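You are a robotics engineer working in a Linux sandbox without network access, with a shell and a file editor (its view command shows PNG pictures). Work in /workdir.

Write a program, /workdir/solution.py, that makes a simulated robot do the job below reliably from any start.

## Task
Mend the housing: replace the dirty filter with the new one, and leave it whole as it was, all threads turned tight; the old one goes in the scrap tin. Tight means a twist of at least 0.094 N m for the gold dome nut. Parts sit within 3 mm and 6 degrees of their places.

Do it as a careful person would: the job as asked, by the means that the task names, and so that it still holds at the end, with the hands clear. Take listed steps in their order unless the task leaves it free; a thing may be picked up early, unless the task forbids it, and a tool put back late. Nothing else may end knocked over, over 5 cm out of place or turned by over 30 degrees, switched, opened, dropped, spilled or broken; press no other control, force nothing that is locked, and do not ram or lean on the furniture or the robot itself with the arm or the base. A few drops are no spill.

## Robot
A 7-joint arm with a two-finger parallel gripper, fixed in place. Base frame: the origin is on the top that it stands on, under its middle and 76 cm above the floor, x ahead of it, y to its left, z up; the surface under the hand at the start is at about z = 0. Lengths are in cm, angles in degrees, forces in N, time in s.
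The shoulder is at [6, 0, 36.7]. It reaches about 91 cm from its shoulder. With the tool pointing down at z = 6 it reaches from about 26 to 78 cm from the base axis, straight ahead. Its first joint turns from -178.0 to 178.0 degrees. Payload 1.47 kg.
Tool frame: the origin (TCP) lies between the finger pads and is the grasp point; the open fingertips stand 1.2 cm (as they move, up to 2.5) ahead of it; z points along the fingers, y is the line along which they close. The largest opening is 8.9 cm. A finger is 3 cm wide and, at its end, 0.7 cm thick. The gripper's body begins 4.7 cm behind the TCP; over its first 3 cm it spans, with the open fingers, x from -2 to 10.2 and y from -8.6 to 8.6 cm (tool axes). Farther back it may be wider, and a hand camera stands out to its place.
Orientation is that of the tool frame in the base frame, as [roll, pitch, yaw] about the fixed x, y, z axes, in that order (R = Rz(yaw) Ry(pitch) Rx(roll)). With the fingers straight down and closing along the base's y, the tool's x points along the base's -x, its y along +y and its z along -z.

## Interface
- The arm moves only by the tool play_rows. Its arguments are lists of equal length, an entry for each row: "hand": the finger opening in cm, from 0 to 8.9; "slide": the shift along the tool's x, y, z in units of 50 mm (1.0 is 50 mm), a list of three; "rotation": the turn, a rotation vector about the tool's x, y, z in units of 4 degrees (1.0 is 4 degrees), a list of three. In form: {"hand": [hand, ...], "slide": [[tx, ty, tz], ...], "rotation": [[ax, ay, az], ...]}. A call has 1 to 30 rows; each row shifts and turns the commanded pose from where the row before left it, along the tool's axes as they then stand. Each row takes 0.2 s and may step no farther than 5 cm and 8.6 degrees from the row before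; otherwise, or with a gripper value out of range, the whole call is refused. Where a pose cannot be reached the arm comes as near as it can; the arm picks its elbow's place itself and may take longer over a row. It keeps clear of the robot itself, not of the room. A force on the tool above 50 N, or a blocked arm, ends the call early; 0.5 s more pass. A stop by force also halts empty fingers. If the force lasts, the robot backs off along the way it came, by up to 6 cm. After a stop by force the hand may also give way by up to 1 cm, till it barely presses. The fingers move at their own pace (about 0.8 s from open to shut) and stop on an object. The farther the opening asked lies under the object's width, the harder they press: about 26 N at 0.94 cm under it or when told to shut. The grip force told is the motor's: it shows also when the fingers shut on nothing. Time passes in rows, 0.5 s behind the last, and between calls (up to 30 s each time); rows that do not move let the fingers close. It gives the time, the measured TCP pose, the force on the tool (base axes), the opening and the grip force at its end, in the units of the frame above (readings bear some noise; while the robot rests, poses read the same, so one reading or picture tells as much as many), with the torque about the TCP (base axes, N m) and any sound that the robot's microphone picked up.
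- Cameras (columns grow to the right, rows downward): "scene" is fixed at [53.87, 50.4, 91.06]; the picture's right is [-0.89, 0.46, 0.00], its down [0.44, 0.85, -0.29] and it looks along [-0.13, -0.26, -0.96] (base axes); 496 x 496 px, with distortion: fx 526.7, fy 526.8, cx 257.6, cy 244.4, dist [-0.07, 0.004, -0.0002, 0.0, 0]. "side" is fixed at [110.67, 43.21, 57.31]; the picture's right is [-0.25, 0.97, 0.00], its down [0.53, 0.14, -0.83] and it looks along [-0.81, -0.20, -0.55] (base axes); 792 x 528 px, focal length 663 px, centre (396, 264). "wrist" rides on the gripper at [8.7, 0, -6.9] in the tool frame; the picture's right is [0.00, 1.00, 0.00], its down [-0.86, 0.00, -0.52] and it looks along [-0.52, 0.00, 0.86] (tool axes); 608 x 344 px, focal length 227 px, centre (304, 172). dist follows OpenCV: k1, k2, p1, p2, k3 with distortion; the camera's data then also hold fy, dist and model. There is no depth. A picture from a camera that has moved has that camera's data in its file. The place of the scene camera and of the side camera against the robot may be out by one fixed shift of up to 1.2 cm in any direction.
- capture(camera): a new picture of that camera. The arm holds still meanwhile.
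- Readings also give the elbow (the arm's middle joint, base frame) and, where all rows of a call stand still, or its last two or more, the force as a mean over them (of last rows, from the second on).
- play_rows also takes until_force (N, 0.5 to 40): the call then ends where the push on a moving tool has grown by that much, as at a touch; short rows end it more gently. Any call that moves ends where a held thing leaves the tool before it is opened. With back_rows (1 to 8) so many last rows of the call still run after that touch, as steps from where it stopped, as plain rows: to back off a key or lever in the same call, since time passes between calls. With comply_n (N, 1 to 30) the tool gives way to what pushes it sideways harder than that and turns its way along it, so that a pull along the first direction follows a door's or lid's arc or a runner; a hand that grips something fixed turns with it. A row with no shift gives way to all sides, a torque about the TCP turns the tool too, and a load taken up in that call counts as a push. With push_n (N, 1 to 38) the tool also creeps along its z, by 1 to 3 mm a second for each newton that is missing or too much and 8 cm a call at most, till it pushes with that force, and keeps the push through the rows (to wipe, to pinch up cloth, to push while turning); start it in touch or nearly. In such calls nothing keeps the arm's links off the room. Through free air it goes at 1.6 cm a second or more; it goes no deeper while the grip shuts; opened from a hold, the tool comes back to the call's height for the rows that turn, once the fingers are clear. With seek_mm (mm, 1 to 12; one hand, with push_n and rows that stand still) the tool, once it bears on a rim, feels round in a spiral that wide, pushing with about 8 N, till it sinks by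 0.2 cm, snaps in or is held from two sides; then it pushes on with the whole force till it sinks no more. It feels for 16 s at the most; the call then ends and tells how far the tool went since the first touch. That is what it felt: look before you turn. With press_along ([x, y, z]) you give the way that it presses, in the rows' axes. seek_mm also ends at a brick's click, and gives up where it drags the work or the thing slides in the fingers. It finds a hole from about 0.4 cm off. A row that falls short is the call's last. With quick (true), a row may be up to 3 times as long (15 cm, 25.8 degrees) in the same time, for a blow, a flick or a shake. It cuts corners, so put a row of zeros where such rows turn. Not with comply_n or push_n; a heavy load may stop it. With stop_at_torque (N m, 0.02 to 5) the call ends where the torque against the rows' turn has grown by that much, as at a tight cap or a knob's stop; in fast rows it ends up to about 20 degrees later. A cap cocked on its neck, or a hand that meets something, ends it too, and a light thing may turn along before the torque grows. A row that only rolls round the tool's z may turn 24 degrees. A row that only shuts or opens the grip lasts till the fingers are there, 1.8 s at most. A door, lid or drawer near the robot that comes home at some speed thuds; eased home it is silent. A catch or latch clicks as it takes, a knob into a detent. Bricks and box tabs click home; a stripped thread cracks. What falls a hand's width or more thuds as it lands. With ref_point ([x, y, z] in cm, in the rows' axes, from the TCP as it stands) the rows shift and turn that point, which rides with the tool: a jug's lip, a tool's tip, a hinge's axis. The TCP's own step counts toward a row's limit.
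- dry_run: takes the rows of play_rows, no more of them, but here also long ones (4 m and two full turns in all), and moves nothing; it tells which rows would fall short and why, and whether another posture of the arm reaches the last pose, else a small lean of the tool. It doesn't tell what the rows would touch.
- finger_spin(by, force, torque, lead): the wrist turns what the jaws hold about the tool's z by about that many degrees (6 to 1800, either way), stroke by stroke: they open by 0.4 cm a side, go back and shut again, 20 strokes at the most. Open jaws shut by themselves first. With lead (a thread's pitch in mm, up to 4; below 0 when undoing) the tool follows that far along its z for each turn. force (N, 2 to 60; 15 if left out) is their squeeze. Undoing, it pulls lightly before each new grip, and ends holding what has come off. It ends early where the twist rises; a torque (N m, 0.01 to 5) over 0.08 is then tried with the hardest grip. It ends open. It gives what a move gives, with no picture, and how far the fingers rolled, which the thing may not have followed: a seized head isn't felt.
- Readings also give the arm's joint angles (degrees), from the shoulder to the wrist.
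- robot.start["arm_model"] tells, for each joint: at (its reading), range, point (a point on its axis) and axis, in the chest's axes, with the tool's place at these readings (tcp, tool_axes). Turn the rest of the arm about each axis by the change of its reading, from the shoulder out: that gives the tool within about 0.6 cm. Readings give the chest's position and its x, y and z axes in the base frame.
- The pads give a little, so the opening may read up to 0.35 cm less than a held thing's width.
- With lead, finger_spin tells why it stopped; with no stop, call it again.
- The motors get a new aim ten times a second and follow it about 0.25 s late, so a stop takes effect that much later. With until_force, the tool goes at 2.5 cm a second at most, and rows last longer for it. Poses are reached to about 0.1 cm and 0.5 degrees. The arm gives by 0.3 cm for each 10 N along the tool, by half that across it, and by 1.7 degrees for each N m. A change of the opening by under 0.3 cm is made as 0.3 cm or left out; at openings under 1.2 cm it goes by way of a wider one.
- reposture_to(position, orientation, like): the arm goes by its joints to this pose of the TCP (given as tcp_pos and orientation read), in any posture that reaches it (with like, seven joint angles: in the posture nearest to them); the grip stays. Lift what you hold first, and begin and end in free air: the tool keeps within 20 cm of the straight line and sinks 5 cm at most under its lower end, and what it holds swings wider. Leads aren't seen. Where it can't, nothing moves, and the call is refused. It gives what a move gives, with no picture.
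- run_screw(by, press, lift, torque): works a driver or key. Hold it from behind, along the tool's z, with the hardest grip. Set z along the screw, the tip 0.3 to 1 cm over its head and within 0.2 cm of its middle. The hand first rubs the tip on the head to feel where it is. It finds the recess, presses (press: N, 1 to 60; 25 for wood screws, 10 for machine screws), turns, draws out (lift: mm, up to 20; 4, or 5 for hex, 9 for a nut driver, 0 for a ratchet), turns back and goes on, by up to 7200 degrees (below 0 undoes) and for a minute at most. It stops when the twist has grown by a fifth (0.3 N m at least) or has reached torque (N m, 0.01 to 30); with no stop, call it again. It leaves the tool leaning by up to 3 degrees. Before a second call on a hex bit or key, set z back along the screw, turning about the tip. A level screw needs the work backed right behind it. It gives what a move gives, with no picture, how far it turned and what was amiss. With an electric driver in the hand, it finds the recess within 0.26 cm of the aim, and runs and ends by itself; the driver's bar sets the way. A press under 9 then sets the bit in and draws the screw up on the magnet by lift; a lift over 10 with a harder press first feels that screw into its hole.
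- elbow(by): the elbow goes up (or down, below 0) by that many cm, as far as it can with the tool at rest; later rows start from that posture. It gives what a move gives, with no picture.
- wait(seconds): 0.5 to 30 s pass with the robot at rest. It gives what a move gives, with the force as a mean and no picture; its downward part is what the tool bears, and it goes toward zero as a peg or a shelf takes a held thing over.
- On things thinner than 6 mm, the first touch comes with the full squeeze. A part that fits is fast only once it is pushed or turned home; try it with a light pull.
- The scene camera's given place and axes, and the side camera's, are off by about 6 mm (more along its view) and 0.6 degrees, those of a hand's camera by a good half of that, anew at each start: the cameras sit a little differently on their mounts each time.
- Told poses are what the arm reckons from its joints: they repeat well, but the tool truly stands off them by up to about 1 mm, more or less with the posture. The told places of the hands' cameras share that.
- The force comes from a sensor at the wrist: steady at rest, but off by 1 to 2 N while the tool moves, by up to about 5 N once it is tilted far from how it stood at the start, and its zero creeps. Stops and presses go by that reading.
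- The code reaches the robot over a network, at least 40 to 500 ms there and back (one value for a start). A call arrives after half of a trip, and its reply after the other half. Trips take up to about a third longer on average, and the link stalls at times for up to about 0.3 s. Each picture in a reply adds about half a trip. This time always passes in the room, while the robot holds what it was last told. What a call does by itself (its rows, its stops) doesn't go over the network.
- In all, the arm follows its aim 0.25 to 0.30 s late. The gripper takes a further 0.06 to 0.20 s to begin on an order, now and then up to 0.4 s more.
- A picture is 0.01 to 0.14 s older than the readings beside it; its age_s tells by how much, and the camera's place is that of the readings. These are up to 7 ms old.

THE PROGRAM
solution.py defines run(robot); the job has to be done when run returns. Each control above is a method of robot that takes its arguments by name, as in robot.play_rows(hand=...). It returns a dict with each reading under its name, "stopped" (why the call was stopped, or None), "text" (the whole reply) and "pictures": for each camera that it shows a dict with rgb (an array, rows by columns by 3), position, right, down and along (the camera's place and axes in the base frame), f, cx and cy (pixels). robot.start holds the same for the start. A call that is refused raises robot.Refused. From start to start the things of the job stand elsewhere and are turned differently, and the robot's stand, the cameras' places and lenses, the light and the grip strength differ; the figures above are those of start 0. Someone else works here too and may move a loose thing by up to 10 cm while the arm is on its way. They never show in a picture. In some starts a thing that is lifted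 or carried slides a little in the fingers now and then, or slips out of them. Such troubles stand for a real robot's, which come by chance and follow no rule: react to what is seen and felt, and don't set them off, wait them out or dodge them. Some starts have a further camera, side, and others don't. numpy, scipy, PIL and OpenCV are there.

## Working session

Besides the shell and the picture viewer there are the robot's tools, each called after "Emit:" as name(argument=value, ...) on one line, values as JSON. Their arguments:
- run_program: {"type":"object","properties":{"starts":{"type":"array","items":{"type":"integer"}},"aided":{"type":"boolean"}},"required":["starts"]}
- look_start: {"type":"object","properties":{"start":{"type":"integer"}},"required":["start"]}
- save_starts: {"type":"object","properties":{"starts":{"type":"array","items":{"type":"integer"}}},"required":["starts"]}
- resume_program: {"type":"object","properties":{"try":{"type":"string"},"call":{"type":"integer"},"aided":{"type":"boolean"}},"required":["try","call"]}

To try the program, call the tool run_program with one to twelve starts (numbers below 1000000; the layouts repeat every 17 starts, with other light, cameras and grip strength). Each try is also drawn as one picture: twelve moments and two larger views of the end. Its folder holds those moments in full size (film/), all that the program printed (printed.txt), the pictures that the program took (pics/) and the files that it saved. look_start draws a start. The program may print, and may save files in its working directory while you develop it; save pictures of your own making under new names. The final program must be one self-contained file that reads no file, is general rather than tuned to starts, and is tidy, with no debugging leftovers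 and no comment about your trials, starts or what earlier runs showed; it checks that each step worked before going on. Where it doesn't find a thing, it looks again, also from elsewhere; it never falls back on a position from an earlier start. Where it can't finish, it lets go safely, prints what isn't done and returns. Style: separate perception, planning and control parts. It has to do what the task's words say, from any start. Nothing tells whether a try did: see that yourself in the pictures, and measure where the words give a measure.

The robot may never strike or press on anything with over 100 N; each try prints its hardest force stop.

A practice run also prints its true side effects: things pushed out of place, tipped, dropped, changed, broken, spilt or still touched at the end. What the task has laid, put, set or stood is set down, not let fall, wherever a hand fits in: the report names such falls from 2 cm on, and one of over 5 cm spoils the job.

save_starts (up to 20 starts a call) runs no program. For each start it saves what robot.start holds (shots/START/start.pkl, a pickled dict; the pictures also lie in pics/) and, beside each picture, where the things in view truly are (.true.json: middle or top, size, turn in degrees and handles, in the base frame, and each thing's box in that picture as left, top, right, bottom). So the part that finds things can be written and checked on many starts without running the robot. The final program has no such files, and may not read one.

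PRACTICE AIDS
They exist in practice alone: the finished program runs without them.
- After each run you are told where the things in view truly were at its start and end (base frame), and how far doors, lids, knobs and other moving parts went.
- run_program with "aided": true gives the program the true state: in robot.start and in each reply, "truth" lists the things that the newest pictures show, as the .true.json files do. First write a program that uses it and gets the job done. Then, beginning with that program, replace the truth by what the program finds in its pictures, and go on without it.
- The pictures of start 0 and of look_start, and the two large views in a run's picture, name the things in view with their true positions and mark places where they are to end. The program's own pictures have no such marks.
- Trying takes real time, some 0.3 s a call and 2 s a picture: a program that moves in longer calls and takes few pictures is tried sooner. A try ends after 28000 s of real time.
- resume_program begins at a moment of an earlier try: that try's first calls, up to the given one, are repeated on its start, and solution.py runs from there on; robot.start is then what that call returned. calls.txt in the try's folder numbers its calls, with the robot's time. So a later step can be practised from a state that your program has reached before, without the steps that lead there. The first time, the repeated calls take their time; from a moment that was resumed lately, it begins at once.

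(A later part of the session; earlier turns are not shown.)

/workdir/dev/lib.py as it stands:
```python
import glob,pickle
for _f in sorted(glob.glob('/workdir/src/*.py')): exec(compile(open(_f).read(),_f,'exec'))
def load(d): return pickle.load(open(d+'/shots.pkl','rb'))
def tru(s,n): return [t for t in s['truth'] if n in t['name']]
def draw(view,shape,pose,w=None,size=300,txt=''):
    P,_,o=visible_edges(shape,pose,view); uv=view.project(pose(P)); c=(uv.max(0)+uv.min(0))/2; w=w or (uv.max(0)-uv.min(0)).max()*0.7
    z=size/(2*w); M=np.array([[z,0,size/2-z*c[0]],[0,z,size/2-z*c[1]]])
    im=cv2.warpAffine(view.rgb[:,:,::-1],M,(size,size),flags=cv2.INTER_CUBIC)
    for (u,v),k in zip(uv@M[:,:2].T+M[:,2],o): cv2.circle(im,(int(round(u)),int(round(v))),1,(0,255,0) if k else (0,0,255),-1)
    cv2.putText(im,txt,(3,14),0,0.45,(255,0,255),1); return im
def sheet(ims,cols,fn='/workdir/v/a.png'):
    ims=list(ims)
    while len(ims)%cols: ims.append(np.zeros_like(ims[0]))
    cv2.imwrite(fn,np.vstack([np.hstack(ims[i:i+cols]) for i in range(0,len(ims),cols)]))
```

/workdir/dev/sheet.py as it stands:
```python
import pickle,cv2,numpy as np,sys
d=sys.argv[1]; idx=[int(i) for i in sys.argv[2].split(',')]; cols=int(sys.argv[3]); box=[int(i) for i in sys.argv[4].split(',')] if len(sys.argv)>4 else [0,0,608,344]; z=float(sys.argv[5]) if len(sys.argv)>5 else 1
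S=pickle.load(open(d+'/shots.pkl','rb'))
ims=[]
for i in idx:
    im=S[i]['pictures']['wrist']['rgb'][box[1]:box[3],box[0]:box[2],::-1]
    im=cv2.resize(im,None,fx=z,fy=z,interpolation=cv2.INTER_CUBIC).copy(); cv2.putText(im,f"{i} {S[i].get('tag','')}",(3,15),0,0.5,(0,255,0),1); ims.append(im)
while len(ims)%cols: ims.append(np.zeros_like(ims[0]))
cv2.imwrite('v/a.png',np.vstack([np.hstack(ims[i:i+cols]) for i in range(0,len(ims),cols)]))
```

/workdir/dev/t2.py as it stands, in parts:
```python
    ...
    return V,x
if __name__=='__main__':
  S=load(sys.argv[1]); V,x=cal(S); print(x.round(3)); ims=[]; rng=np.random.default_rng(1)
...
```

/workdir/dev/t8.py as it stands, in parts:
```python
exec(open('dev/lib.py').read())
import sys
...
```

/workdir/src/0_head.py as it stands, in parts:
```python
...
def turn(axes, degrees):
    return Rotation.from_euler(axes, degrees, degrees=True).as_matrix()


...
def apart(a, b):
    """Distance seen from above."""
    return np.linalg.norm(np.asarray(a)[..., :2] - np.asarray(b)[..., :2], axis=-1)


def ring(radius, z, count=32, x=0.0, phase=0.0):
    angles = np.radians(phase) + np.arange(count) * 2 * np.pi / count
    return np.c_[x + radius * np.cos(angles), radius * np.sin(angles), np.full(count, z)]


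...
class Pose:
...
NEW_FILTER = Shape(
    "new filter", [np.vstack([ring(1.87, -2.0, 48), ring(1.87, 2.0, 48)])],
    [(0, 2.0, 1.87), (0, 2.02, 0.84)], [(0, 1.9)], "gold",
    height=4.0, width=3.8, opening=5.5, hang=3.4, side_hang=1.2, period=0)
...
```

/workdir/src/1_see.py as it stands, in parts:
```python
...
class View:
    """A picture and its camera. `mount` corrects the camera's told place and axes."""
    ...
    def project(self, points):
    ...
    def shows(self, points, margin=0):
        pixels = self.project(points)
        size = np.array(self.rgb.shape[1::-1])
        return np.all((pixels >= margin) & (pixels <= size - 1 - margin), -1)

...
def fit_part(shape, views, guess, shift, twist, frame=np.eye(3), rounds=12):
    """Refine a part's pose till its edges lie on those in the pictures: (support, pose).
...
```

View /workdir/v/a.png

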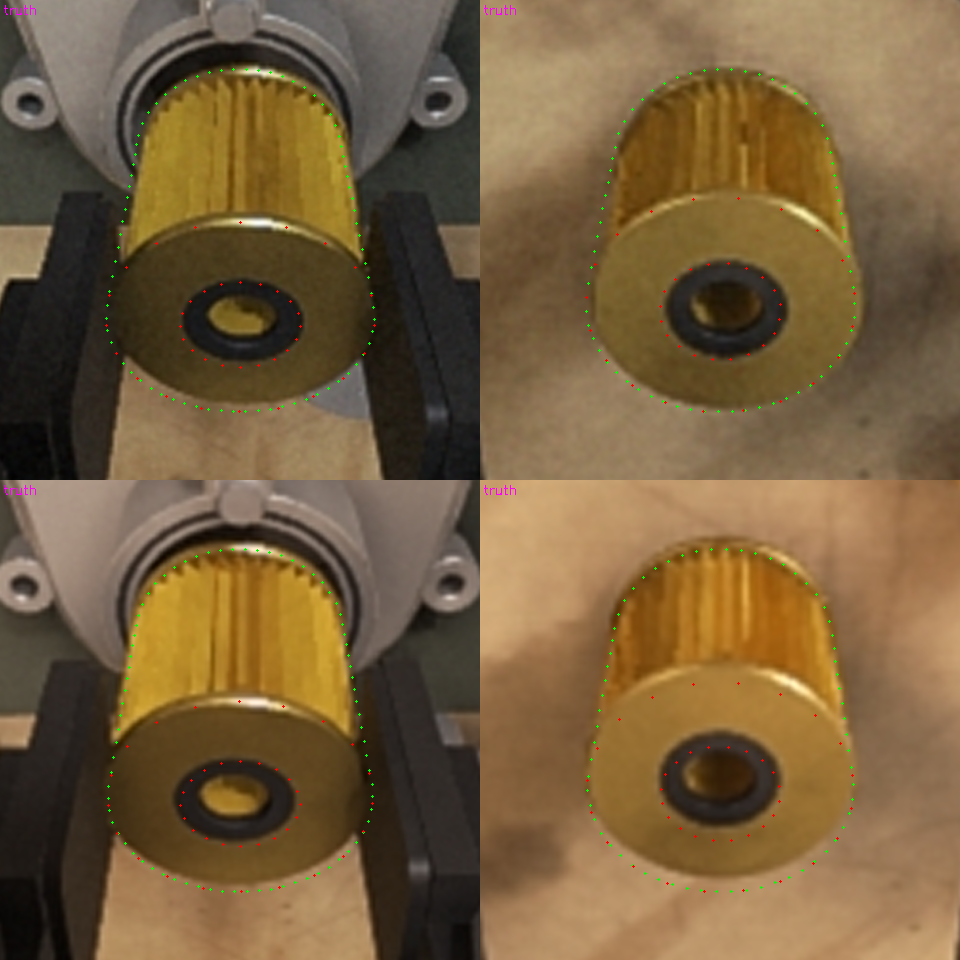

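```bash
cd /workdir && for r in 021_start103 021_start104; do echo $r; grep -A6 -E "PIC.*(insert|screw_on)>line_up" runs/$r/log.txt | python3 -c "
import sys,re
for blk in sys.stdin.read().split('\n--\n'):
    L=blk.split('\n'); 
    fit=[l for l in L if 'fit' in l][0].split()
    nm={'new':'new','cap':'cap','nut':'nut'}[fit[1]]
    tr=[t for t in L[0].split('look ')[1].split(' ; ') if t.startswith(nm) ]
    cov=[l for l in L if l.strip().startswith('cover')][0].strip()
    cv=[t for t in L[0].split('look ')[1].split(' ; ') if t.startswith('cover') ]
    end=[l for l in L if 'move_z' in l and 'stopped' in l]
    print(L[0].split()[2],tr[:1] if nm!='nut' else tr,cv,re.sub(r'array|\s+',' ',cov),' '.join(fit[-18:]).split('from')[0], '=>', re.findall(r'\[[^]]*\]',end[0])[:2] if end else None)
"; done | sed -E "s/['\(\)]//g; s/  +/ /g" | cut -c1-260
```

```text
021_start103
18 [new [41.4, 19.2, 8.5] y159 t3] [cover [47.5, 19.1, 4.9] y180 t0] cover [41.37, 19.21, 2.69], -0.32 fit new filter 1 0.57 [41.3 19.25 8.31] y -0.4 t 0.7 => [[41.75, 19.23, 11.04], [-179.9, 0.0, -0.3]]
23 [new [41.2, 19.1, 8.5] y144 t0] [cover [47.5, 19.1, 4.9] y180 t0] cover [41.42, 19.22, 2.69], -0.3 fit new filter 1 0.59 [41.2 19.2 8.3] y -0.5 t 3.0 => [[41.5, 19.17, 11.1], [-179.7, -3.2, -0.4]]
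28 [new [41.2, 19.2, 8.5] y129 t0] [cover [47.5, 19.1, 4.9] y180 t0] cover [41.39, 19.21, 2.69], -0.29 fit new filter 1 0.58 [41.35 19.21 8.37] y -0.8 t 1.5 => [[41.52, 19.21, 8.38], [-179.9, 0.0, -0.8]]
31 [cap [41.2, 19.1, 9.9] y179 t0] [cover [47.5, 19.1, 4.9] y180 t0] cover [41.4 , 19.23, 2.69], -0.31 fit cap 1 0.42 [41.29 19.15 9.68] y -0.5 t 0.8 => [[41.5, 19.14, 10.63], [-179.7, -0.2, -1.0]]
32 [cap [41.3, 19.1, 10.1] y179 t0] [cover [47.5, 19.1, 4.9] y180 t0] cover [41.41, 19.23, 2.69], -0.3 fit cap 1 0.43 [41.38 19.18 9.88] y -0.5 t 1.0 => [[41.54, 19.19, 10.66], [-179.7, -0.2, -1.1]]
36 [cap [41.2, 19.2, 9.9] y-178 t0] [cover [47.5, 19.1, 4.9] y180 t0] cover [41.43, 19.23, 2.69], -0.33 fit cap 1 0.42 [41.29 19.22 9.71] y 1.4 t 0.7 => [[41.59, 19.23, 8.27], [-180.0, -0.1, -2.7]]
39 [nut [45.0, 19.0, 9.8] y-1 t0, nut [33.7, 21.2, 2.0] y60 t0] [cover [47.5, 19.1, 4.9] y180 t0] cover [41.45, 19.26, 2.69], -0.43 fit nut 1 0.45 [45.06 19.18 9.78] y 89.4 t 0.3 => [[45.01, 19.26, 11.03], [179.6, 0.1, 145.7]]
42 [nut [45.0, 19.1, 8.2] y-22 t0, nut [37.8, 19.3, 9.8] y0 t1] [cover [47.6, 19.1, 4.9] y179 t0] cover [41.52, 19.3 , 2.69], -0.97 fit nut 1 0.44 [37.89 19.46 9.81] y 89.2 t 0.1 => [[38.02, 19.22, 10.88], [-180.0, 0.3, 151.1]]
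021_start104
18 [new [41.3, 18.8, 8.7] y-96 t2] [cover [47.4, 19.0, 4.9] y-180 t0] cover [41.21, 18.88, 2.69], 0.25 fit new filter 1 0.56 [41.11 18.8 8.43] y -0.2 t 1.2 => [[41.39, 18.78, 10.99], [-179.9, 0.1, -0.2]]
23 [new [41.2, 18.8, 8.5] y-125 t0] [cover [47.4, 19.0, 4.9] y-180 t0] cover [41.2 , 18.87, 2.69], 0.25 fit new filter 1 0.58 [40.99 18.8 8.25] y 0.1 t 2.8 => [[41.34, 18.8, 11.13], [180.0, -2.5, -0.1]]
28 [new [41.1, 18.8, 8.5] y-140 t0] [cover [47.4, 19.0, 4.9] y-180 t0] cover [41.21, 18.89, 2.69], 0.2 fit new filter 1 0.57 [40.98 18.84 8.26] y 0.0 t 2.4 => [[41.4, 18.92, 10.97], [-179.8, 0.1, 0.0]]
29 [new [41.3, 18.9, 8.7] y-140 t0] [cover [47.4, 19.0, 4.9] y-180 t0] cover [41.23, 18.86, 2.69], 0.23 fit new filter 1 0.55 [41.17 18.88 8.45] y 0.0 t 2.6 => [[41.26, 18.85, 11.04], [-179.8, -2.5, 0.0]]
33 [new [41.1, 18.8, 8.5] y-170 t0] [cover [47.4, 19.0, 4.9] y-180 t0] cover [41.22, 18.85, 2.69], 0.24 fit new filter 1 0.54 [40.96 18.84 8.25] y -0.3 t 2.7 => [[41.21, 18.83, 11.08], [-179.9, -2.3, -0.4]]
38 [new [41.1, 18.9, 8.5] y160 t0] [cover [47.4, 19.0, 4.9] y-180 t0] cover [41.23, 18.87, 2.69], 0.22 fit new filter 1 0.56 [40.95 18.88 8.26] y -0.3 t 2.8 => [[41.2, 18.76, 11.1], [-179.9, -2.6, -0.3]]
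40 [new [41.3, 18.9, 8.8] y160 t0] [cover [47.4, 19.0, 4.9] y-180 t0] cover [41.22, 18.87, 2.69], 0.24 fit new filter 1 0.59 [41.06 18.89 8.54] y -0.5 t 2.8 => [[41.26, 18.87, 11.06], [-179.9, -2.8, -0.4]]
43 [new [41.2, 18.9, 8.5] y131 t0] [cover [47.4, 19.0, 4.9] y-180 t0] cover [41.22, 18.87, 2.69], 0.25 fit new filter 1 0.59 [41.14 18.87 8.35] y -0.2 t 1.4 => [[41.34, 18.92, 8.31], [-179.8, 0.2, 0.4]]
46 [cap [41.2, 18.9, 9.9] y-179 t0] [cover [47.4, 19.0, 4.9] y-180 t0] cover [41.24, 18.89, 2.69], 0.27 fit cap 1 0.39 [41.12 18.91 9.72] y 0.2 t 0.5 => [[41.28, 18.93, 10.62], [179.8, 0.0, 0.7]]
50 [nut [44.8, 19.0, 9.7] y0 t0, nut [36.2, 27.8, 2.0] y-60 t0] [cover [47.4, 19.0, 4.9] y-180 t0] cover [41.23, 18.86, 2.69], 0.21 fit nut 1 0.51 [44.81 18.89 9.7 ] y 90.3 t 0.1 => [[44.83, 18.86, 10.84], [179.8, 0.1, 146.1]]
53 [nut [44.8, 18.8, 8.2] y30 t0, nut [37.7, 18.6, 9.7] y1 t0] [cover [47.5, 18.8, 4.9] y-179 t0] cover [41.24, 18.69, 2.69], 0.85 fit nut 1 0.42 [37.69 18.53 9.7 ] y 90.6 t 0.1 => [[37.62, 18.61, 10.86], [-180.0, 0.0, 150.4]]
```

```bash
cd /workdir && grep -E "insert>set_down>move_z" runs/021_start103/log.txt | cut -c1-120; grep -E "insert>set_down>move_z" runs/021_start104/log.txt | cut -c1-120|tail -4; sed -n 250,256p runs/021_start104/calls.txt; cat dev/base.py | head -40
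cat > solution.py <<'E'
import numpy as np
def show(r):
    print(r['t'], r['tcp_pos'], r['orientation'], 'F', r['wrist_force'], 'T', r['ft_torque'], 'w', r['width'], ' | '.join(l for l in r['text'].split('\n') if l.split(':')[0] not in ('t','tcp_pos','orientation','wrist_force','ft_torque','width','grasp_force','joint angles','elbow','chest position','chest axes','mean force'))[:330])
def tr(robot):
    s=robot.capture(camera='wrist'); print([(t['name'][:10],t['centre'],t['yaw'],t['tilt']) for t in s['truth'] if 'new' in t['name'] or 'cap' in t['name'] or 'side cover' in t['name']])
def run(robot):
    show(robot.start); h=max(0,round(robot.start['width'],1)-1.3); tr(robot)
    Z=[0,0,0]
    r=robot.play_rows(hand=[h]*2,slide=[Z]*2,rotation=[Z]*2,push_n=8,seek_mm=3); show(r); tr(robot)
    show(robot.wait(seconds=0.5))
E
```

```text
251 play transfer>insert>set_down>move_z>move>follow 455.9 [41.75, 19.23, 11.04] [-179.9, 0.0, -0.3] F [-0.7, 0.2, 0.3] 
256 play transfer>insert>set_down>move_z>move>follow 462.1 [41.77, 19.26, 11.03] [-179.9, 0.0, -0.3] F [-0.4, -0.1, 0.9]
261 play transfer>insert>set_down>move_z>move>follow 468.3 [41.72, 19.27, 11.01] [-179.9, 0.0, -0.3] F [-0.8, 0.3, 0.7] 
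285 play transfer>insert>set_down>move_z>move>follow 511.8 [41.5, 19.17, 11.1] [-179.7, -3.2, -0.4] F [-0.4, -0.1, 0.0] 
290 play transfer>insert>set_down>move_z>move>follow 518.1 [41.57, 19.2, 11.13] [-179.7, -3.0, -0.4] F [0.0, 0.0, 0.9] T
296 play transfer>insert>set_down>move_z>move>follow 525.8 [41.48, 19.27, 11.14] [-179.9, -3.4, -0.4] F [-0.3, 0.0, 1.2]
320 play transfer>insert>set_down>move_z>move>follow 573.1 [41.52, 19.21, 8.38] [-179.9, 0.0, -0.8] F [-0.4, 0.1, 0.6] T
342 play transfer>insert>set_down>move_z>move>follow 610.2 [41.5, 19.14, 10.63] [-179.7, -0.2, -1.0] F [-0.9, 0.1, 0.0] 
347 play transfer>insert>set_down>move_z>move>follow 616.6 [41.54, 19.19, 10.66] [-179.7, -0.2, -1.1] F [0.2, 0.0, -0.4]
352 play transfer>insert>set_down>move_z>move>follow 623.0 [41.52, 19.19, 10.59] [-179.7, -0.2, -1.1] F [-0.4, -0.2, -0.
376 play transfer>insert>set_down>move_z>move>follow 667.4 [41.59, 19.23, 8.27] [-180.0, -0.1, -2.7] F [-0.6, -0.3, 0.7]
403 play transfer>insert>set_down>move_z>move>follow 660.3 [41.26, 18.87, 11.06] [-179.9, -2.8, -0.4] F [-0.4, -0.1, 0.5
428 play transfer>insert>set_down>move_z>move>follow 708.0 [41.34, 18.92, 8.31] [-179.8, 0.2, 0.4] F [-0.4, 0.0, 0.2] T 
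448 play transfer>insert>set_down>move_z>move>follow 739.3 [41.28, 18.93, 10.62] [179.8, 0.0, 0.7] F [-0.3, 0.2, -0.9] T
453 play transfer>insert>set_down>move_z>move>follow 747.1 [41.26, 18.9, 8.24] [179.8, 0.0, 0.7] F [-0.8, 0.1, 0.4] T 0.
250 419.4 s play_rows
251 419.5 s capture
252 420.6 s play_rows
253 422.5 s play_rows
254 424.1 s play_rows
255 425.0 s play_rows
256 425.2 s capture
import numpy as np, cv2, pickle
from scipy.spatial.transform import Rotation as Rot
from scipy.optimize import least_squares
def rpy(o): return Rot.from_euler('xyz',o,degrees=True).as_matrix()
def down(yaw): return Rot.from_euler('z',yaw,degrees=True).as_matrix()@np.diag([-1.,1,-1])
def tr(rep,*names):
    print('   T',' ; '.join(f"{t['name'][-8:]} {t.get('centre')} y{t.get('yaw')} t{t.get('tilt')}" for t in rep['truth'] if any(n in t['name'] for n in names)))
def extra(r):
    print('   >>',' | '.join(l for l in r['text'].split('\n') if l.split(':')[0] not in ('t','tcp_pos','orientation','wrist_force','ft_torque','width','grasp_force','joint angles','elbow','chest position','chest axes')))
class Arm:
    def __init__(s,robot):
        s.r=robot; s.last=robot.start; s.sync(); s.h=8.9; s.model=robot.start.get('arm_model'); s.verbose=True
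    def note(s,rep,tag=''):
        s.last=rep
        if s.verbose: print(tag,rep.get('t'),rep.get('tcp_pos'),rep.get('orientation'),'F',rep.get('wrist_force'),'w',rep.get('width'),'g',rep.get('grasp_force'),(rep.get('stopped') or '')[:50],'J',[round(j) for j in rep.get('joint angles')])
        return rep
    def sync(s):
        s.p=np.array(s.last['tcp_pos'],float); s.R=rpy(s.last['orientation'])
        y=np.degrees(np.arctan2(-s.R[0,1],s.R[1,1])); g=np.degrees(np.arctan2(s.p[1],s.p[0]-6))-180-s.last['joint angles'][6]
        s.yaw=y+360*round((g-y)/360)
    def move(s,p=None,yaw=None,h=None,tilt=0,step=3.0,ang=8.0,hold=0,keep=False,**kw):
        p=s.p if p is None else np.array(p,float); yaw=s.yaw if yaw is None else yaw; h=s.h if h is None else h
        t0=Rot.from_matrix(down(s.yaw).T@s.R).as_rotvec(); t1=t0 if keep else np.radians([0,tilt,0])
        n=int(max(1,np.ceil(np.linalg.norm(p-s.p)/step),np.ceil((abs(yaw-s.yaw)+np.degrees(np.linalg.norm(t1-t0)))/ang)))
        rows=[];Rc=s.R.copy();d=(p-s.p)/n
        for i in range(1,n+1):
            R=down(s.yaw+(yaw-s.yaw)*i/n)@Rot.from_rotvec(t0+(t1-t0)*i/n).as_matrix()
            rows.append((h,(Rc.T@d/5).tolist(),(np.degrees(Rot.from_matrix(Rc.T@R).as_rotvec())/4).tolist()));Rc=R
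        rows+=[(h,[0,0,0],[0,0,0])]*hold
        for i in range(0,len(rows),30):
            c=rows[i:i+30]
            rep=s.r.play_rows(hand=[r[0] for r in c],slide=[r[1] for r in c],rotation=[r[2] for r in c],**kw)
            s.note(rep,'move')
            if 'out of reach' in rep['text']: extra(rep); raise RuntimeError('short')
            if rep['stopped']: break
        s.h=h
        if rep['stopped'] or 'push_n' in kw or 'comply_n' in kw: s.sync()
        else: s.p,s.R,s.yaw=p,R,yaw
        return rep
    def like(s,p,R):
```

Emit:
resume_program(try="021_start104", call=253, aided=true)

```text
start 104: the program ran to its end; ended at 431 s after 4 calls; force stops 0; side effects: of case is still touched; of new is still touched; picture: runs/022_start104/film.png
truly, at the start (base frame, cm): new filter middle [30.3, 24.8, 3.2], turned -52.0 degrees; filter housing cap middle [41.2, 19.0, 6.6], turned 180.0 degrees; gold dome nut middle [44.8, 19.0, 8.2], turned 180.0 degrees; gold dome nut middle [37.6, 19.0, 8.2], turned 180.0 degrees; scrap top [64.3, 24.0, 1.6], turned 180.0 degrees; engine side cover middle [47.4, 19.0, 4.9], turned 180.0 degrees; filter parts board middle [44.0, 20.0, 0.7], turned 180.0 degrees
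truly, at the end (base frame, cm): new filter middle [41.2, 18.9, 5.0], turned -97.0 degrees; filter housing cap middle [30.9, 14.8, 2.0], turned -150.0 degrees; gold dome nut middle [42.6, 27.7, 2.0], turned -30.0 degrees; gold dome nut middle [36.2, 27.8, 2.0], turned -60.0 degrees; dirty filter middle [63.9, 23.9, 3.6], turned -180.0 degrees; scrap top [64.4, 24.0, 1.6], turned 180.0 degrees; filter parts board middle [44.0, 20.0, 0.7], turned 180.0 degrees; engine side cover middle [47.4, 19.0, 4.9], turned -180.0 degrees; filter leaflet middle [44.7, -3.4, 13.3], turned 179.0 degrees; scrap tin middle [64.4, 24.0, 2.7], turned 180.0 degrees
422.5 [41.37, 18.8, 11.02] [-179.9, 0.1, -0.2] F [0.3, -0.1, 0.3] T [-0.01, 0.05, 0.0] w 3.8 joints allow a turn about the tool's z of: [190.0, -250.0] | stopped in row 6: the force on the tool changed by as much as was asked; the commanded pose now lies on the row's line, as far along as the tool got
[('new filter', [41.4, 18.8, 7.7], -96.0, 2), ('filter hou', [30.9, 14.8, 2.0], -150.0, 0), ('engine sid', [47.4, 19.0, 4.9], -180.0, 0)]
429.5 [41.17, 18.84, 8.28] [-179.3, 0.2, -0.1] F [-0.1, 0.1, 0.6] T [0.01, 0.02, 0.01] w 3.76 joints allow a turn about the tool's z of: [190.0, -250.0] | the tool went since the first touch: [-0.2, 0.03, -2.72] | stopped in row 2: it sank and bears again, or is held from two sides; the commanded pose is now the measured one
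[('new filter', [41.2, 18.9, 5.0], -97.0, 1), ('filter hou', [30.9, 14.8, 2.0], -150.0, 0), ('engine sid', [47.4, 19.0, 4.9], -180.0, 0)]
430.9 [41.2, 18.84, 8.28] [-179.2, 0.2, -0.1] F [-0.1, 0.0, 0.3] T [-0.01, 0.05, 0.0] w 3.76
```

```bash
cd /workdir && grep -h -i -E "sound|crack|thud|click" runs/021_*/log.txt | cut -c1-250 | head; cat > dev/t9.py <<'E'
exec(open('dev/lib.py').read())
from scipy.optimize import minimize
data=[]
for d in ('runs/021_start104','runs/021_start103'):
    S=load(d)
    for i,s in enumerate(S):
        t=tru(s,'new')
        if not t: continue
        t=t[0]
        if ('insert>line_up' in s['tag'] and t['centre'][2]>8 and t['tilt']==0) or ('take>look' in s['tag'] and apart(t['centre'],s['tcp']['tcp_pos'])<1):
            v=View(s['pictures']['wrist'],s['mount']); tool=Pose(np.array(s['tcp']['tcp_pos']),turn('xyz',s['tcp']['orientation']))
            data.append((d[-3:],i,'insert' in s['tag'],v,Pose(np.array(t['centre'],float)-[0,0,0.03]),tool))
print(len(data))
def mk(R,t,Rb,Rt,zt,g,zg):
    return replace(NEW_FILTER,solids=[np.vstack([ring(R,2-t,48),ring(R,1.92,48),ring(R-0.08,2.0,48)]),np.vstack([ring(Rb,-2+t,48),ring(Rb,2-t,48)]),np.vstack([ring(R,-2+t,48),ring(R,-1.92,48),ring(R-0.08,-2.0,48)])],circles=[(0,zt,Rt),(0,zg,g)])
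def one(R,Rt,g,zg,lo=-2.0):
    return replace(NEW_FILTER,solids=[np.vstack([ring(R,lo,48),ring(R,2.0,48)])],circles=[(0,2.0,Rt),(0,zg,g)])
def ev(name,sh):
    out=[]
    for d,i,h,v,p,tool in data[::2]:
        s,q=fit_part(sh,[v],p,(0.2,0.1,0.25),(0,4,0),tool.R)
        e=tool.R.T@(q.p-p.p); ax=tool.R.T@q.R[:,2]
        out.append((h,s,*e,np.degrees(np.arctan2(ax[0],-ax[2]))))
    out=np.array(out)
    for h in (0,1): o=out[out[:,0]==h][:,1:]; print(name,'hand' if h else 'board',o.mean(0).round(2),o.std(0).round(2))
if __name__=='__main__':
    ev('now',NEW_FILTER)
    ev('1.83',one(1.83,1.83,0.84,2.02))
    ev('1.83 g.82',one(1.83,1.83,0.82,2.02))
    ev('3',mk(1.87,0.2,1.78,1.83,1.98,0.83,2.02))
    ev('3b',mk(1.87,0.15,1.80,1.87,1.9,0.83,2.0))
E
time python3 dev/t9.py
```

```text
26
now board [0.6  0.08 0.06 0.05 1.3 ] [0.   0.06 0.02 0.02 1.15]
now hand [ 0.59 -0.14  0.04  0.2   2.38] [0.   0.08 0.05 0.03 0.44]
1.83 board [ 0.59  0.18  0.06 -0.1   1.7 ] [0.   0.05 0.02 0.03 1.07]
1.83 hand [ 0.59 -0.02  0.04  0.08  2.45] [0.   0.09 0.05 0.03 0.89]
1.83 g.82 board [ 0.59  0.18  0.06 -0.11  1.82] [0.   0.06 0.02 0.03 1.12]
1.83 g.82 hand [ 0.59 -0.03  0.04  0.08  2.75] [0.   0.08 0.05 0.03 0.46]
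3 board [ 0.59  0.17  0.06 -0.11  1.92] [0.   0.06 0.02 0.03 1.1 ]
3 hand [ 0.59 -0.02  0.04  0.05  2.85] [0.   0.07 0.05 0.02 0.31]
3b board [ 0.6   0.12  0.06 -0.05  0.86] [0.   0.06 0.02 0.03 1.14]
3b hand [ 0.6  -0.05  0.04  0.06  2.12] [0.01 0.07 0.04 0.02 0.21]
real	0m11.540s
user	0m10.920s
sys	0m0.547s
```

```bash
cd /workdir && for k in "nut" "cap" "new filter" "dirty"; do echo $k; grep -h "fit $k" runs/021_*/log.txt | sed "s/fit $k\( filter\)\?//" | awk '{print $1":"$2}' | tr '\n' ' '; echo; done; sed -n 1,36p runs/021_start104/log.txt | cut -c1-200; python3 dev/sheet.py runs/016_* 0,1 2 2>&1 | tail -1; ls -d runs/016*; cat dev/t6.py
```

```text
nut
1:0.6 1:0.5 1:0.67 1:0.51 1:0.54 1:0.49 1:0.53 1:0.52 1:0.54 1:0.53 1:0.53 1:0.49 1:0.52 1:0.51 1:0.53 1:0.51 1:0.55 1:0.48 1:0.52 1:0.55 1:0.45 1:0.51 1:0.49 1:0.44 1:0.63 1:0.66 1:0.61 1:0.55 1:0.68 1:0.56 1:0.56 1:0.56 1:0.54 1:0.55 1:0.52 1:0.54 1:0.54 1:0.56 1:0.54 1:0.58 1:0.55 1:0.55 1:0.55 1:0.54 1:0.55 1:0.57 1:0.54 1:0.55 1:0.53 1:0.57 1:0.51 1:0.56 1:0.55 1:0.42 1:0.64 1:0.67 
cap
1:0.47 1:0.48 1:0.47 1:0.47 1:0.47 1:0.48 1:0.42 1:0.43 1:0.41 1:0.5 1:0.47 1:0.42 1:0.49 1:0.47 1:0.47 1:0.47 1:0.48 1:0.49 1:0.48 1:0.48 1:0.49 1:0.39 1:0.39 
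new filter
3:0.48 3:0.46 3:0.55 3:0.32 3:0.32 3:0.55 3:0.48 3:0.32 3:0.32 1:0.55 1:0.56 1:0.56 1:0.55 1:0.56 1:0.59 1:0.57 1:0.58 1:0.58 1:0.56 1:0.58 1:0.59 1:0.6 1:0.6 1:0.56 1:0.58 1:0.58 3:0.46 3:0.41 3:0.57 3:0.32 3:0.32 3:0.57 3:0.46 3:0.3 3:0.3 1:0.58 1:0.58 1:0.58 1:0.57 1:0.57 1:0.6 1:0.56 1:0.56 1:0.55 1:0.59 1:0.58 1:0.58 1:0.56 1:0.57 1:0.59 1:0.56 1:0.57 1:0.55 1:0.59 1:0.59 1:0.57 1:0.54 1:0.59 1:0.59 1:0.59 1:0.57 1:0.56 1:0.59 1:0.59 1:0.59 1:0.58 1:0.59 
dirty

1 play survey>survey>find_cover>travel>move>follow 4.7 [47.14, 21.43, 36.16] [-179.7, -0.2, 89.8] F [-0.3, -0.2, -0.3] T -0.02 w 8.87 J [30, -2, -2, 114, 0, 69, -62] 
2 play survey>survey>find_cover>travel>move>follow 5.6 [47.21, 21.39, 35.97] [-179.8, -0.2, 90.0] F [0.1, 0.0, -0.2] T -0.01 w 8.87 J [30, -2, -2, 114, 0, 68, -63] 
3 PIC 0 survey>survey>find_cover>look new [30.3, 24.8, 3.2] y-52 t0 ; cap [41.2, 19.0, 6.6] y180 t0 ; nut [44.8, 19.0, 8.2] y180 t0 ; nut [37.6, 19.0, 8.2] y180 t0 ; cover [47.4, 19.0, 4.9] y180 t0
4 play survey>survey>move>follow 7.7 [40.42, 21.2, 25.67] [-179.9, -0.2, 90.0] F [0.1, -0.2, -0.1] T 0.0 w 8.87 J [31, -7, 0, 137, 0, 50, -59] 
5 PIC 1 survey>survey>look new [30.3, 24.8, 3.2] y-52 t0 ; cap [41.2, 19.0, 6.6] y180 t0 ; nut [44.8, 19.0, 8.2] y180 t0 ; nut [37.6, 19.0, 8.2] y180 t0 ; cover [47.4, 19.0, 4.9] y180 t0
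6 play survey>survey>move>follow 9.4 [45.38, 21.21, 15.21] [-179.7, -20.1, 90.1] F [0.0, 0.0, -0.1] T -0.01 w 8.87 J [25, 11, -1, 138, 41, 29, -102] 
7 PIC 2 survey>survey>look new [30.3, 24.8, 3.2] y-52 t0 ; cap [41.2, 19.0, 6.6] y180 t0 ; nut [44.8, 19.0, 8.2] y180 t0 ; nut [37.6, 19.0, 8.2] y180 t0 ; cover [47.4, 19.0, 4.9] y180 t0
8 play survey>survey>move>follow 11.7 [45.41, 23.19, 15.15] [179.8, 17.8, 89.8] F [-0.1, -0.2, -0.2] T 0.0 w 8.87 J [51, 21, -16, 121, -12, 50, -45] 
9 PIC 3 survey>survey>look new [30.3, 24.8, 3.2] y-52 t0 ; cap [41.2, 19.0, 6.6] y180 t0 ; nut [44.8, 19.0, 8.2] y180 t0 ; nut [37.6, 19.0, 8.2] y180 t0 ; cover [47.4, 19.0, 4.9] y180 t0
10 play survey>survey>move>follow 15.0 [45.43, 19.2, 15.13] [179.9, 17.9, -0.2] F [0.1, 0.0, -0.3] T -0.01 w 8.87 J [46, 24, -25, 118, 19, 59, 10] 
11 PIC 4 survey>survey>look new [30.3, 24.8, 3.2] y-52 t0 ; cap [41.2, 19.0, 6.6] y180 t0 ; nut [44.8, 19.0, 8.2] y180 t0 ; nut [37.6, 19.0, 8.2] y180 t0 ; cover [47.4, 19.0, 4.9] y180 t0
12 play survey>survey>move>follow 16.5 [43.42, 19.27, 13.19] [-179.8, -0.1, 0.2] F [0.2, -0.1, -0.1] T 0.0 w 8.87 J [55, 14, -26, 139, 13, 29, 18] 
13 PIC 5 survey>survey>look new [30.3, 24.8, 3.2] y-52 t0 ; cap [41.2, 19.0, 6.6] y180 t0 ; nut [44.8, 19.0, 8.2] y180 t0 ; nut [37.6, 19.0, 8.2] y180 t0 ; cover [47.4, 19.0, 4.9] y180 t0
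14 play survey>survey>move>follow 19.8 [44.41, 19.19, 15.23] [180.0, 0.2, -89.9] F [0.4, -0.4, -0.3] T 0.0 w 8.87 J [70, 14, -43, 137, 18, 34, 104] 
15 PIC 6 survey>survey>look new [30.3, 24.8, 3.2] y-52 t0 ; cap [41.2, 19.0, 6.6] y180 t0 ; nut [44.8, 19.0, 8.2] y180 t0 ; nut [37.6, 19.0, 8.2] y180 t0 ; cover [47.4, 19.0, 4.9] y180 t0
16 play urvey>survey>feel_cap_top>travel>move>follow 27.6 [41.21, 18.89, 15.21] [179.8, 0.0, 90.2] F [-0.1, -0.1, -0.3] T -0.01 w 8.87 J [46, 6, -18, 144, 3, 31, -64] 
17 play urvey>survey>feel_cap_top>travel>move>follow 28.4 [41.29, 18.97, 12.47] [180.0, 0.0, 90.1] F [0.0, 0.0, -0.3] T -0.01 w 8.87 J [51, 11, -21, 143, 9, 26, -69] 
18 play survey>survey>feel_cap_top>set_fingers 30.3 [41.2, 18.97, 12.35] [180.0, 0.0, 90.1] F [-0.2, 0.1, -0.4] T -0.02 w 0.0 J [51, 11, -21, 144, 9, 26, -69] 
19 play urvey>survey>feel_cap_top>move_z>move>follow 31.2 [41.3, 18.99, 10.51] [180.0, 0.0, 90.1] F [-0.2, -0.3, -0.2] T -0.01 w 0.0 J [49, 15, -19, 143, 13, 23, -71] 
20 play urvey>survey>feel_cap_top>move_z>move>follow 33.8 [41.19, 18.99, 9.89] [180.0, 0.0, 90.1] F [-0.2, 0.1, 0.3] T 0.0 w 0.0 J [49, 16, -18, 143, 14, 22, -72] stopped in row 10: the force on the t
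21 play survey>survey>feel_cap_top>move>follow 34.7 [41.24, 18.92, 12.34] [180.0, 0.0, 90.1] F [-0.1, 0.2, -0.2] T 0.0 w 0.0 J [50, 11, -21, 144, 9, 26, -69] 
22 play survey>survey>feel_cap_top>set_fingers 36.5 [41.23, 18.95, 12.42] [180.0, 0.0, 90.1] F [-0.2, 0.0, -0.1] T -0.01 w 8.83 J [50, 11, -21, 144, 9, 26, -68] 
   fit new filter 3 0.46 [30.1  24.66  2.79] y 171.6 t 81.4 from [30.34 24.61  3.07]
   fit new filter 3 0.41 [30.27 24.69  3.07] y -163.8 t 90.0 from [30.1  24.66  3.07]
   fit new filter 3 0.57 [30.27 24.71  3.06] y -1.8 t 1.9 from [30.34 24.61  3.17]
   fit new filter 3 0.32 [29.7  24.56  1.91] y -9.4 t 92.2 from [30.04 24.61  3.07]
   fit new filter 3 0.32 [29.7  24.56  1.91] y -9.4 t 87.8 from [30.04 24.61  3.07]
   fit new filter 3 0.57 [30.27 24.71  3.06] y -1.8 t 1.9 from [30.34 24.61  3.17]
   fit new filter 3 0.46 [30.1  24.66  2.79] y 171.6 t 81.4 from [30.34 24.61  3.07]
   fit new filter 3 0.3 [29.78 24.59  2.04] y 2.6 t 90.5 from [30.04 24.61  3.07]
   fit new filter 3 0.3 [29.78 24.59  2.04] y 2.6 t 89.5 from [30.04 24.61  3.07]
23 play check_bench>travel>rise>move_z>move>follow 41.4 [41.21, 18.91, 25.65] [179.9, -0.1, 90.1] F [-0.2, 0.0, -0.3] T -0.01 w 8.83 J [50, -9, -21, 138, -4, 50, -59] 
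24 play transfer>check_bench>travel>move>follow 42.2 [40.26, 20.93, 25.67] [180.0, 0.0, 90.1] F [-0.2, 0.1, -0.2] T 0.0 w 8.83 J [51, -8, -20, 138, -4, 50, -56] 
25 PIC 7 transfer>check_bench>look new [30.3, 24.8, 3.2] y-52 t0 ; cap [41.2, 19.0, 6.6] y180 t0 ; nut [44.8, 19.0, 8.2] y180 t0 ; nut [37.6, 19.0, 8.2] y180 t0 ; cover [47.4, 19.0, 4.9] y180 t0
   cover (array([41.22, 18.94,  2.69]), 0.04)
   fit new filter 1 0.58 [30.25 24.73  3.06] y -1.8 t 1.9 from [30.27 24.71  3.06]
ValueError: invalid literal for int() with base 10: 'runs/016_start38'
runs/016_start35
runs/016_start38
runs/016_start40
runs/016_start42
runs/016_start49
runs/016_start50
runs/016_start52
runs/016_start55
exec(open('/workdir/dev/lib.py').read())
S=load('runs/013_start1'); V=[View(s['pictures']['wrist']) for s in S[:16]]
m,c=calibrate(V,search_cover(V[1],np.array([45,15,2.7]),35)[1])
def sc(x,r,z,idx):
    sh=Shape('x',[],[],[],'grey',1,1,1,1,0); E=(ring(r,z,60,x),ring(1,0,60,phase=90),np.zeros(60,bool))
    return np.mean([edge_support(sh,E,V[i],IM[i],1.1,c.p[None],c.R[None]) for i in idx])
IM=[cv2.GaussianBlur(v.colour,(0,0),0.7) for v in V]
print(sorted([(round(sc(x,r,z,(1,2,7,10,11)),2),round(x,1),round(r,1),round(z,1)) for x in np.arange(10,11.3,.2) for r in np.arange(1.9,3.5,.1) for z in np.arange(2.6,4.6,.2)])[-4:])
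ims=[]
for i in (2,7,12,10):
    im=cv2.resize(V[i].rgb[:,:,::-1],None,fx=2,fy=2,interpolation=cv2.INTER_CUBIC)
    for x,r,z,col in ((10.6,5.2,0.6,(0,255,0)),(10.6,5.2,2.6,(0,255,255)),(10.6,3.2,3.6,(0,0,255)),(0,4.3,0.6,(255,0,0)),(10.6,5.8,0.6,(255,0,0))):
        for u in V[i].project(c(ring(r,z,50,x))): cv2.circle(im,tuple(int(round(t)) for t in (u+.5)*2-.5),1,col,-1)
    u=V[i].project(c([6,0,1]))*2; x0=int(np.clip(u[0]-330,0,556)); y0=int(np.clip(u[1]-260,0,168)); ims.append(im[y0:y0+520,x0:x0+660])
sheet(ims,2)
```

```bash
cd /workdir && python3 - <<'E'
exec(open('dev/lib.py').read())
import glob
ims=[]
for d in sorted(glob.glob('runs/016*')):
    S=load(d)
    for i,s in enumerate(S):
        t=tru(s,'new')
        if t and t[0]['tilt']>20:
            v=View(s['pictures']['wrist']); u=v.project(np.array(t[0]['centre'],float)); 
            if v.shows(np.array(t[0]['centre'],float),20):
                M=np.array([[2.5,0,110-2.5*u[0]],[0,2.5,110-2.5*u[1]]]); im=cv2.warpAffine(v.rgb[:,:,::-1],M,(220,220),flags=cv2.INTER_CUBIC); cv2.putText(im,f"{d[-2:]} {i}",(3,14),0,0.45,(255,0,255),1); ims.append(im)
print(len(ims)); sheet(ims[:20],5)
E
```

```text
36
```

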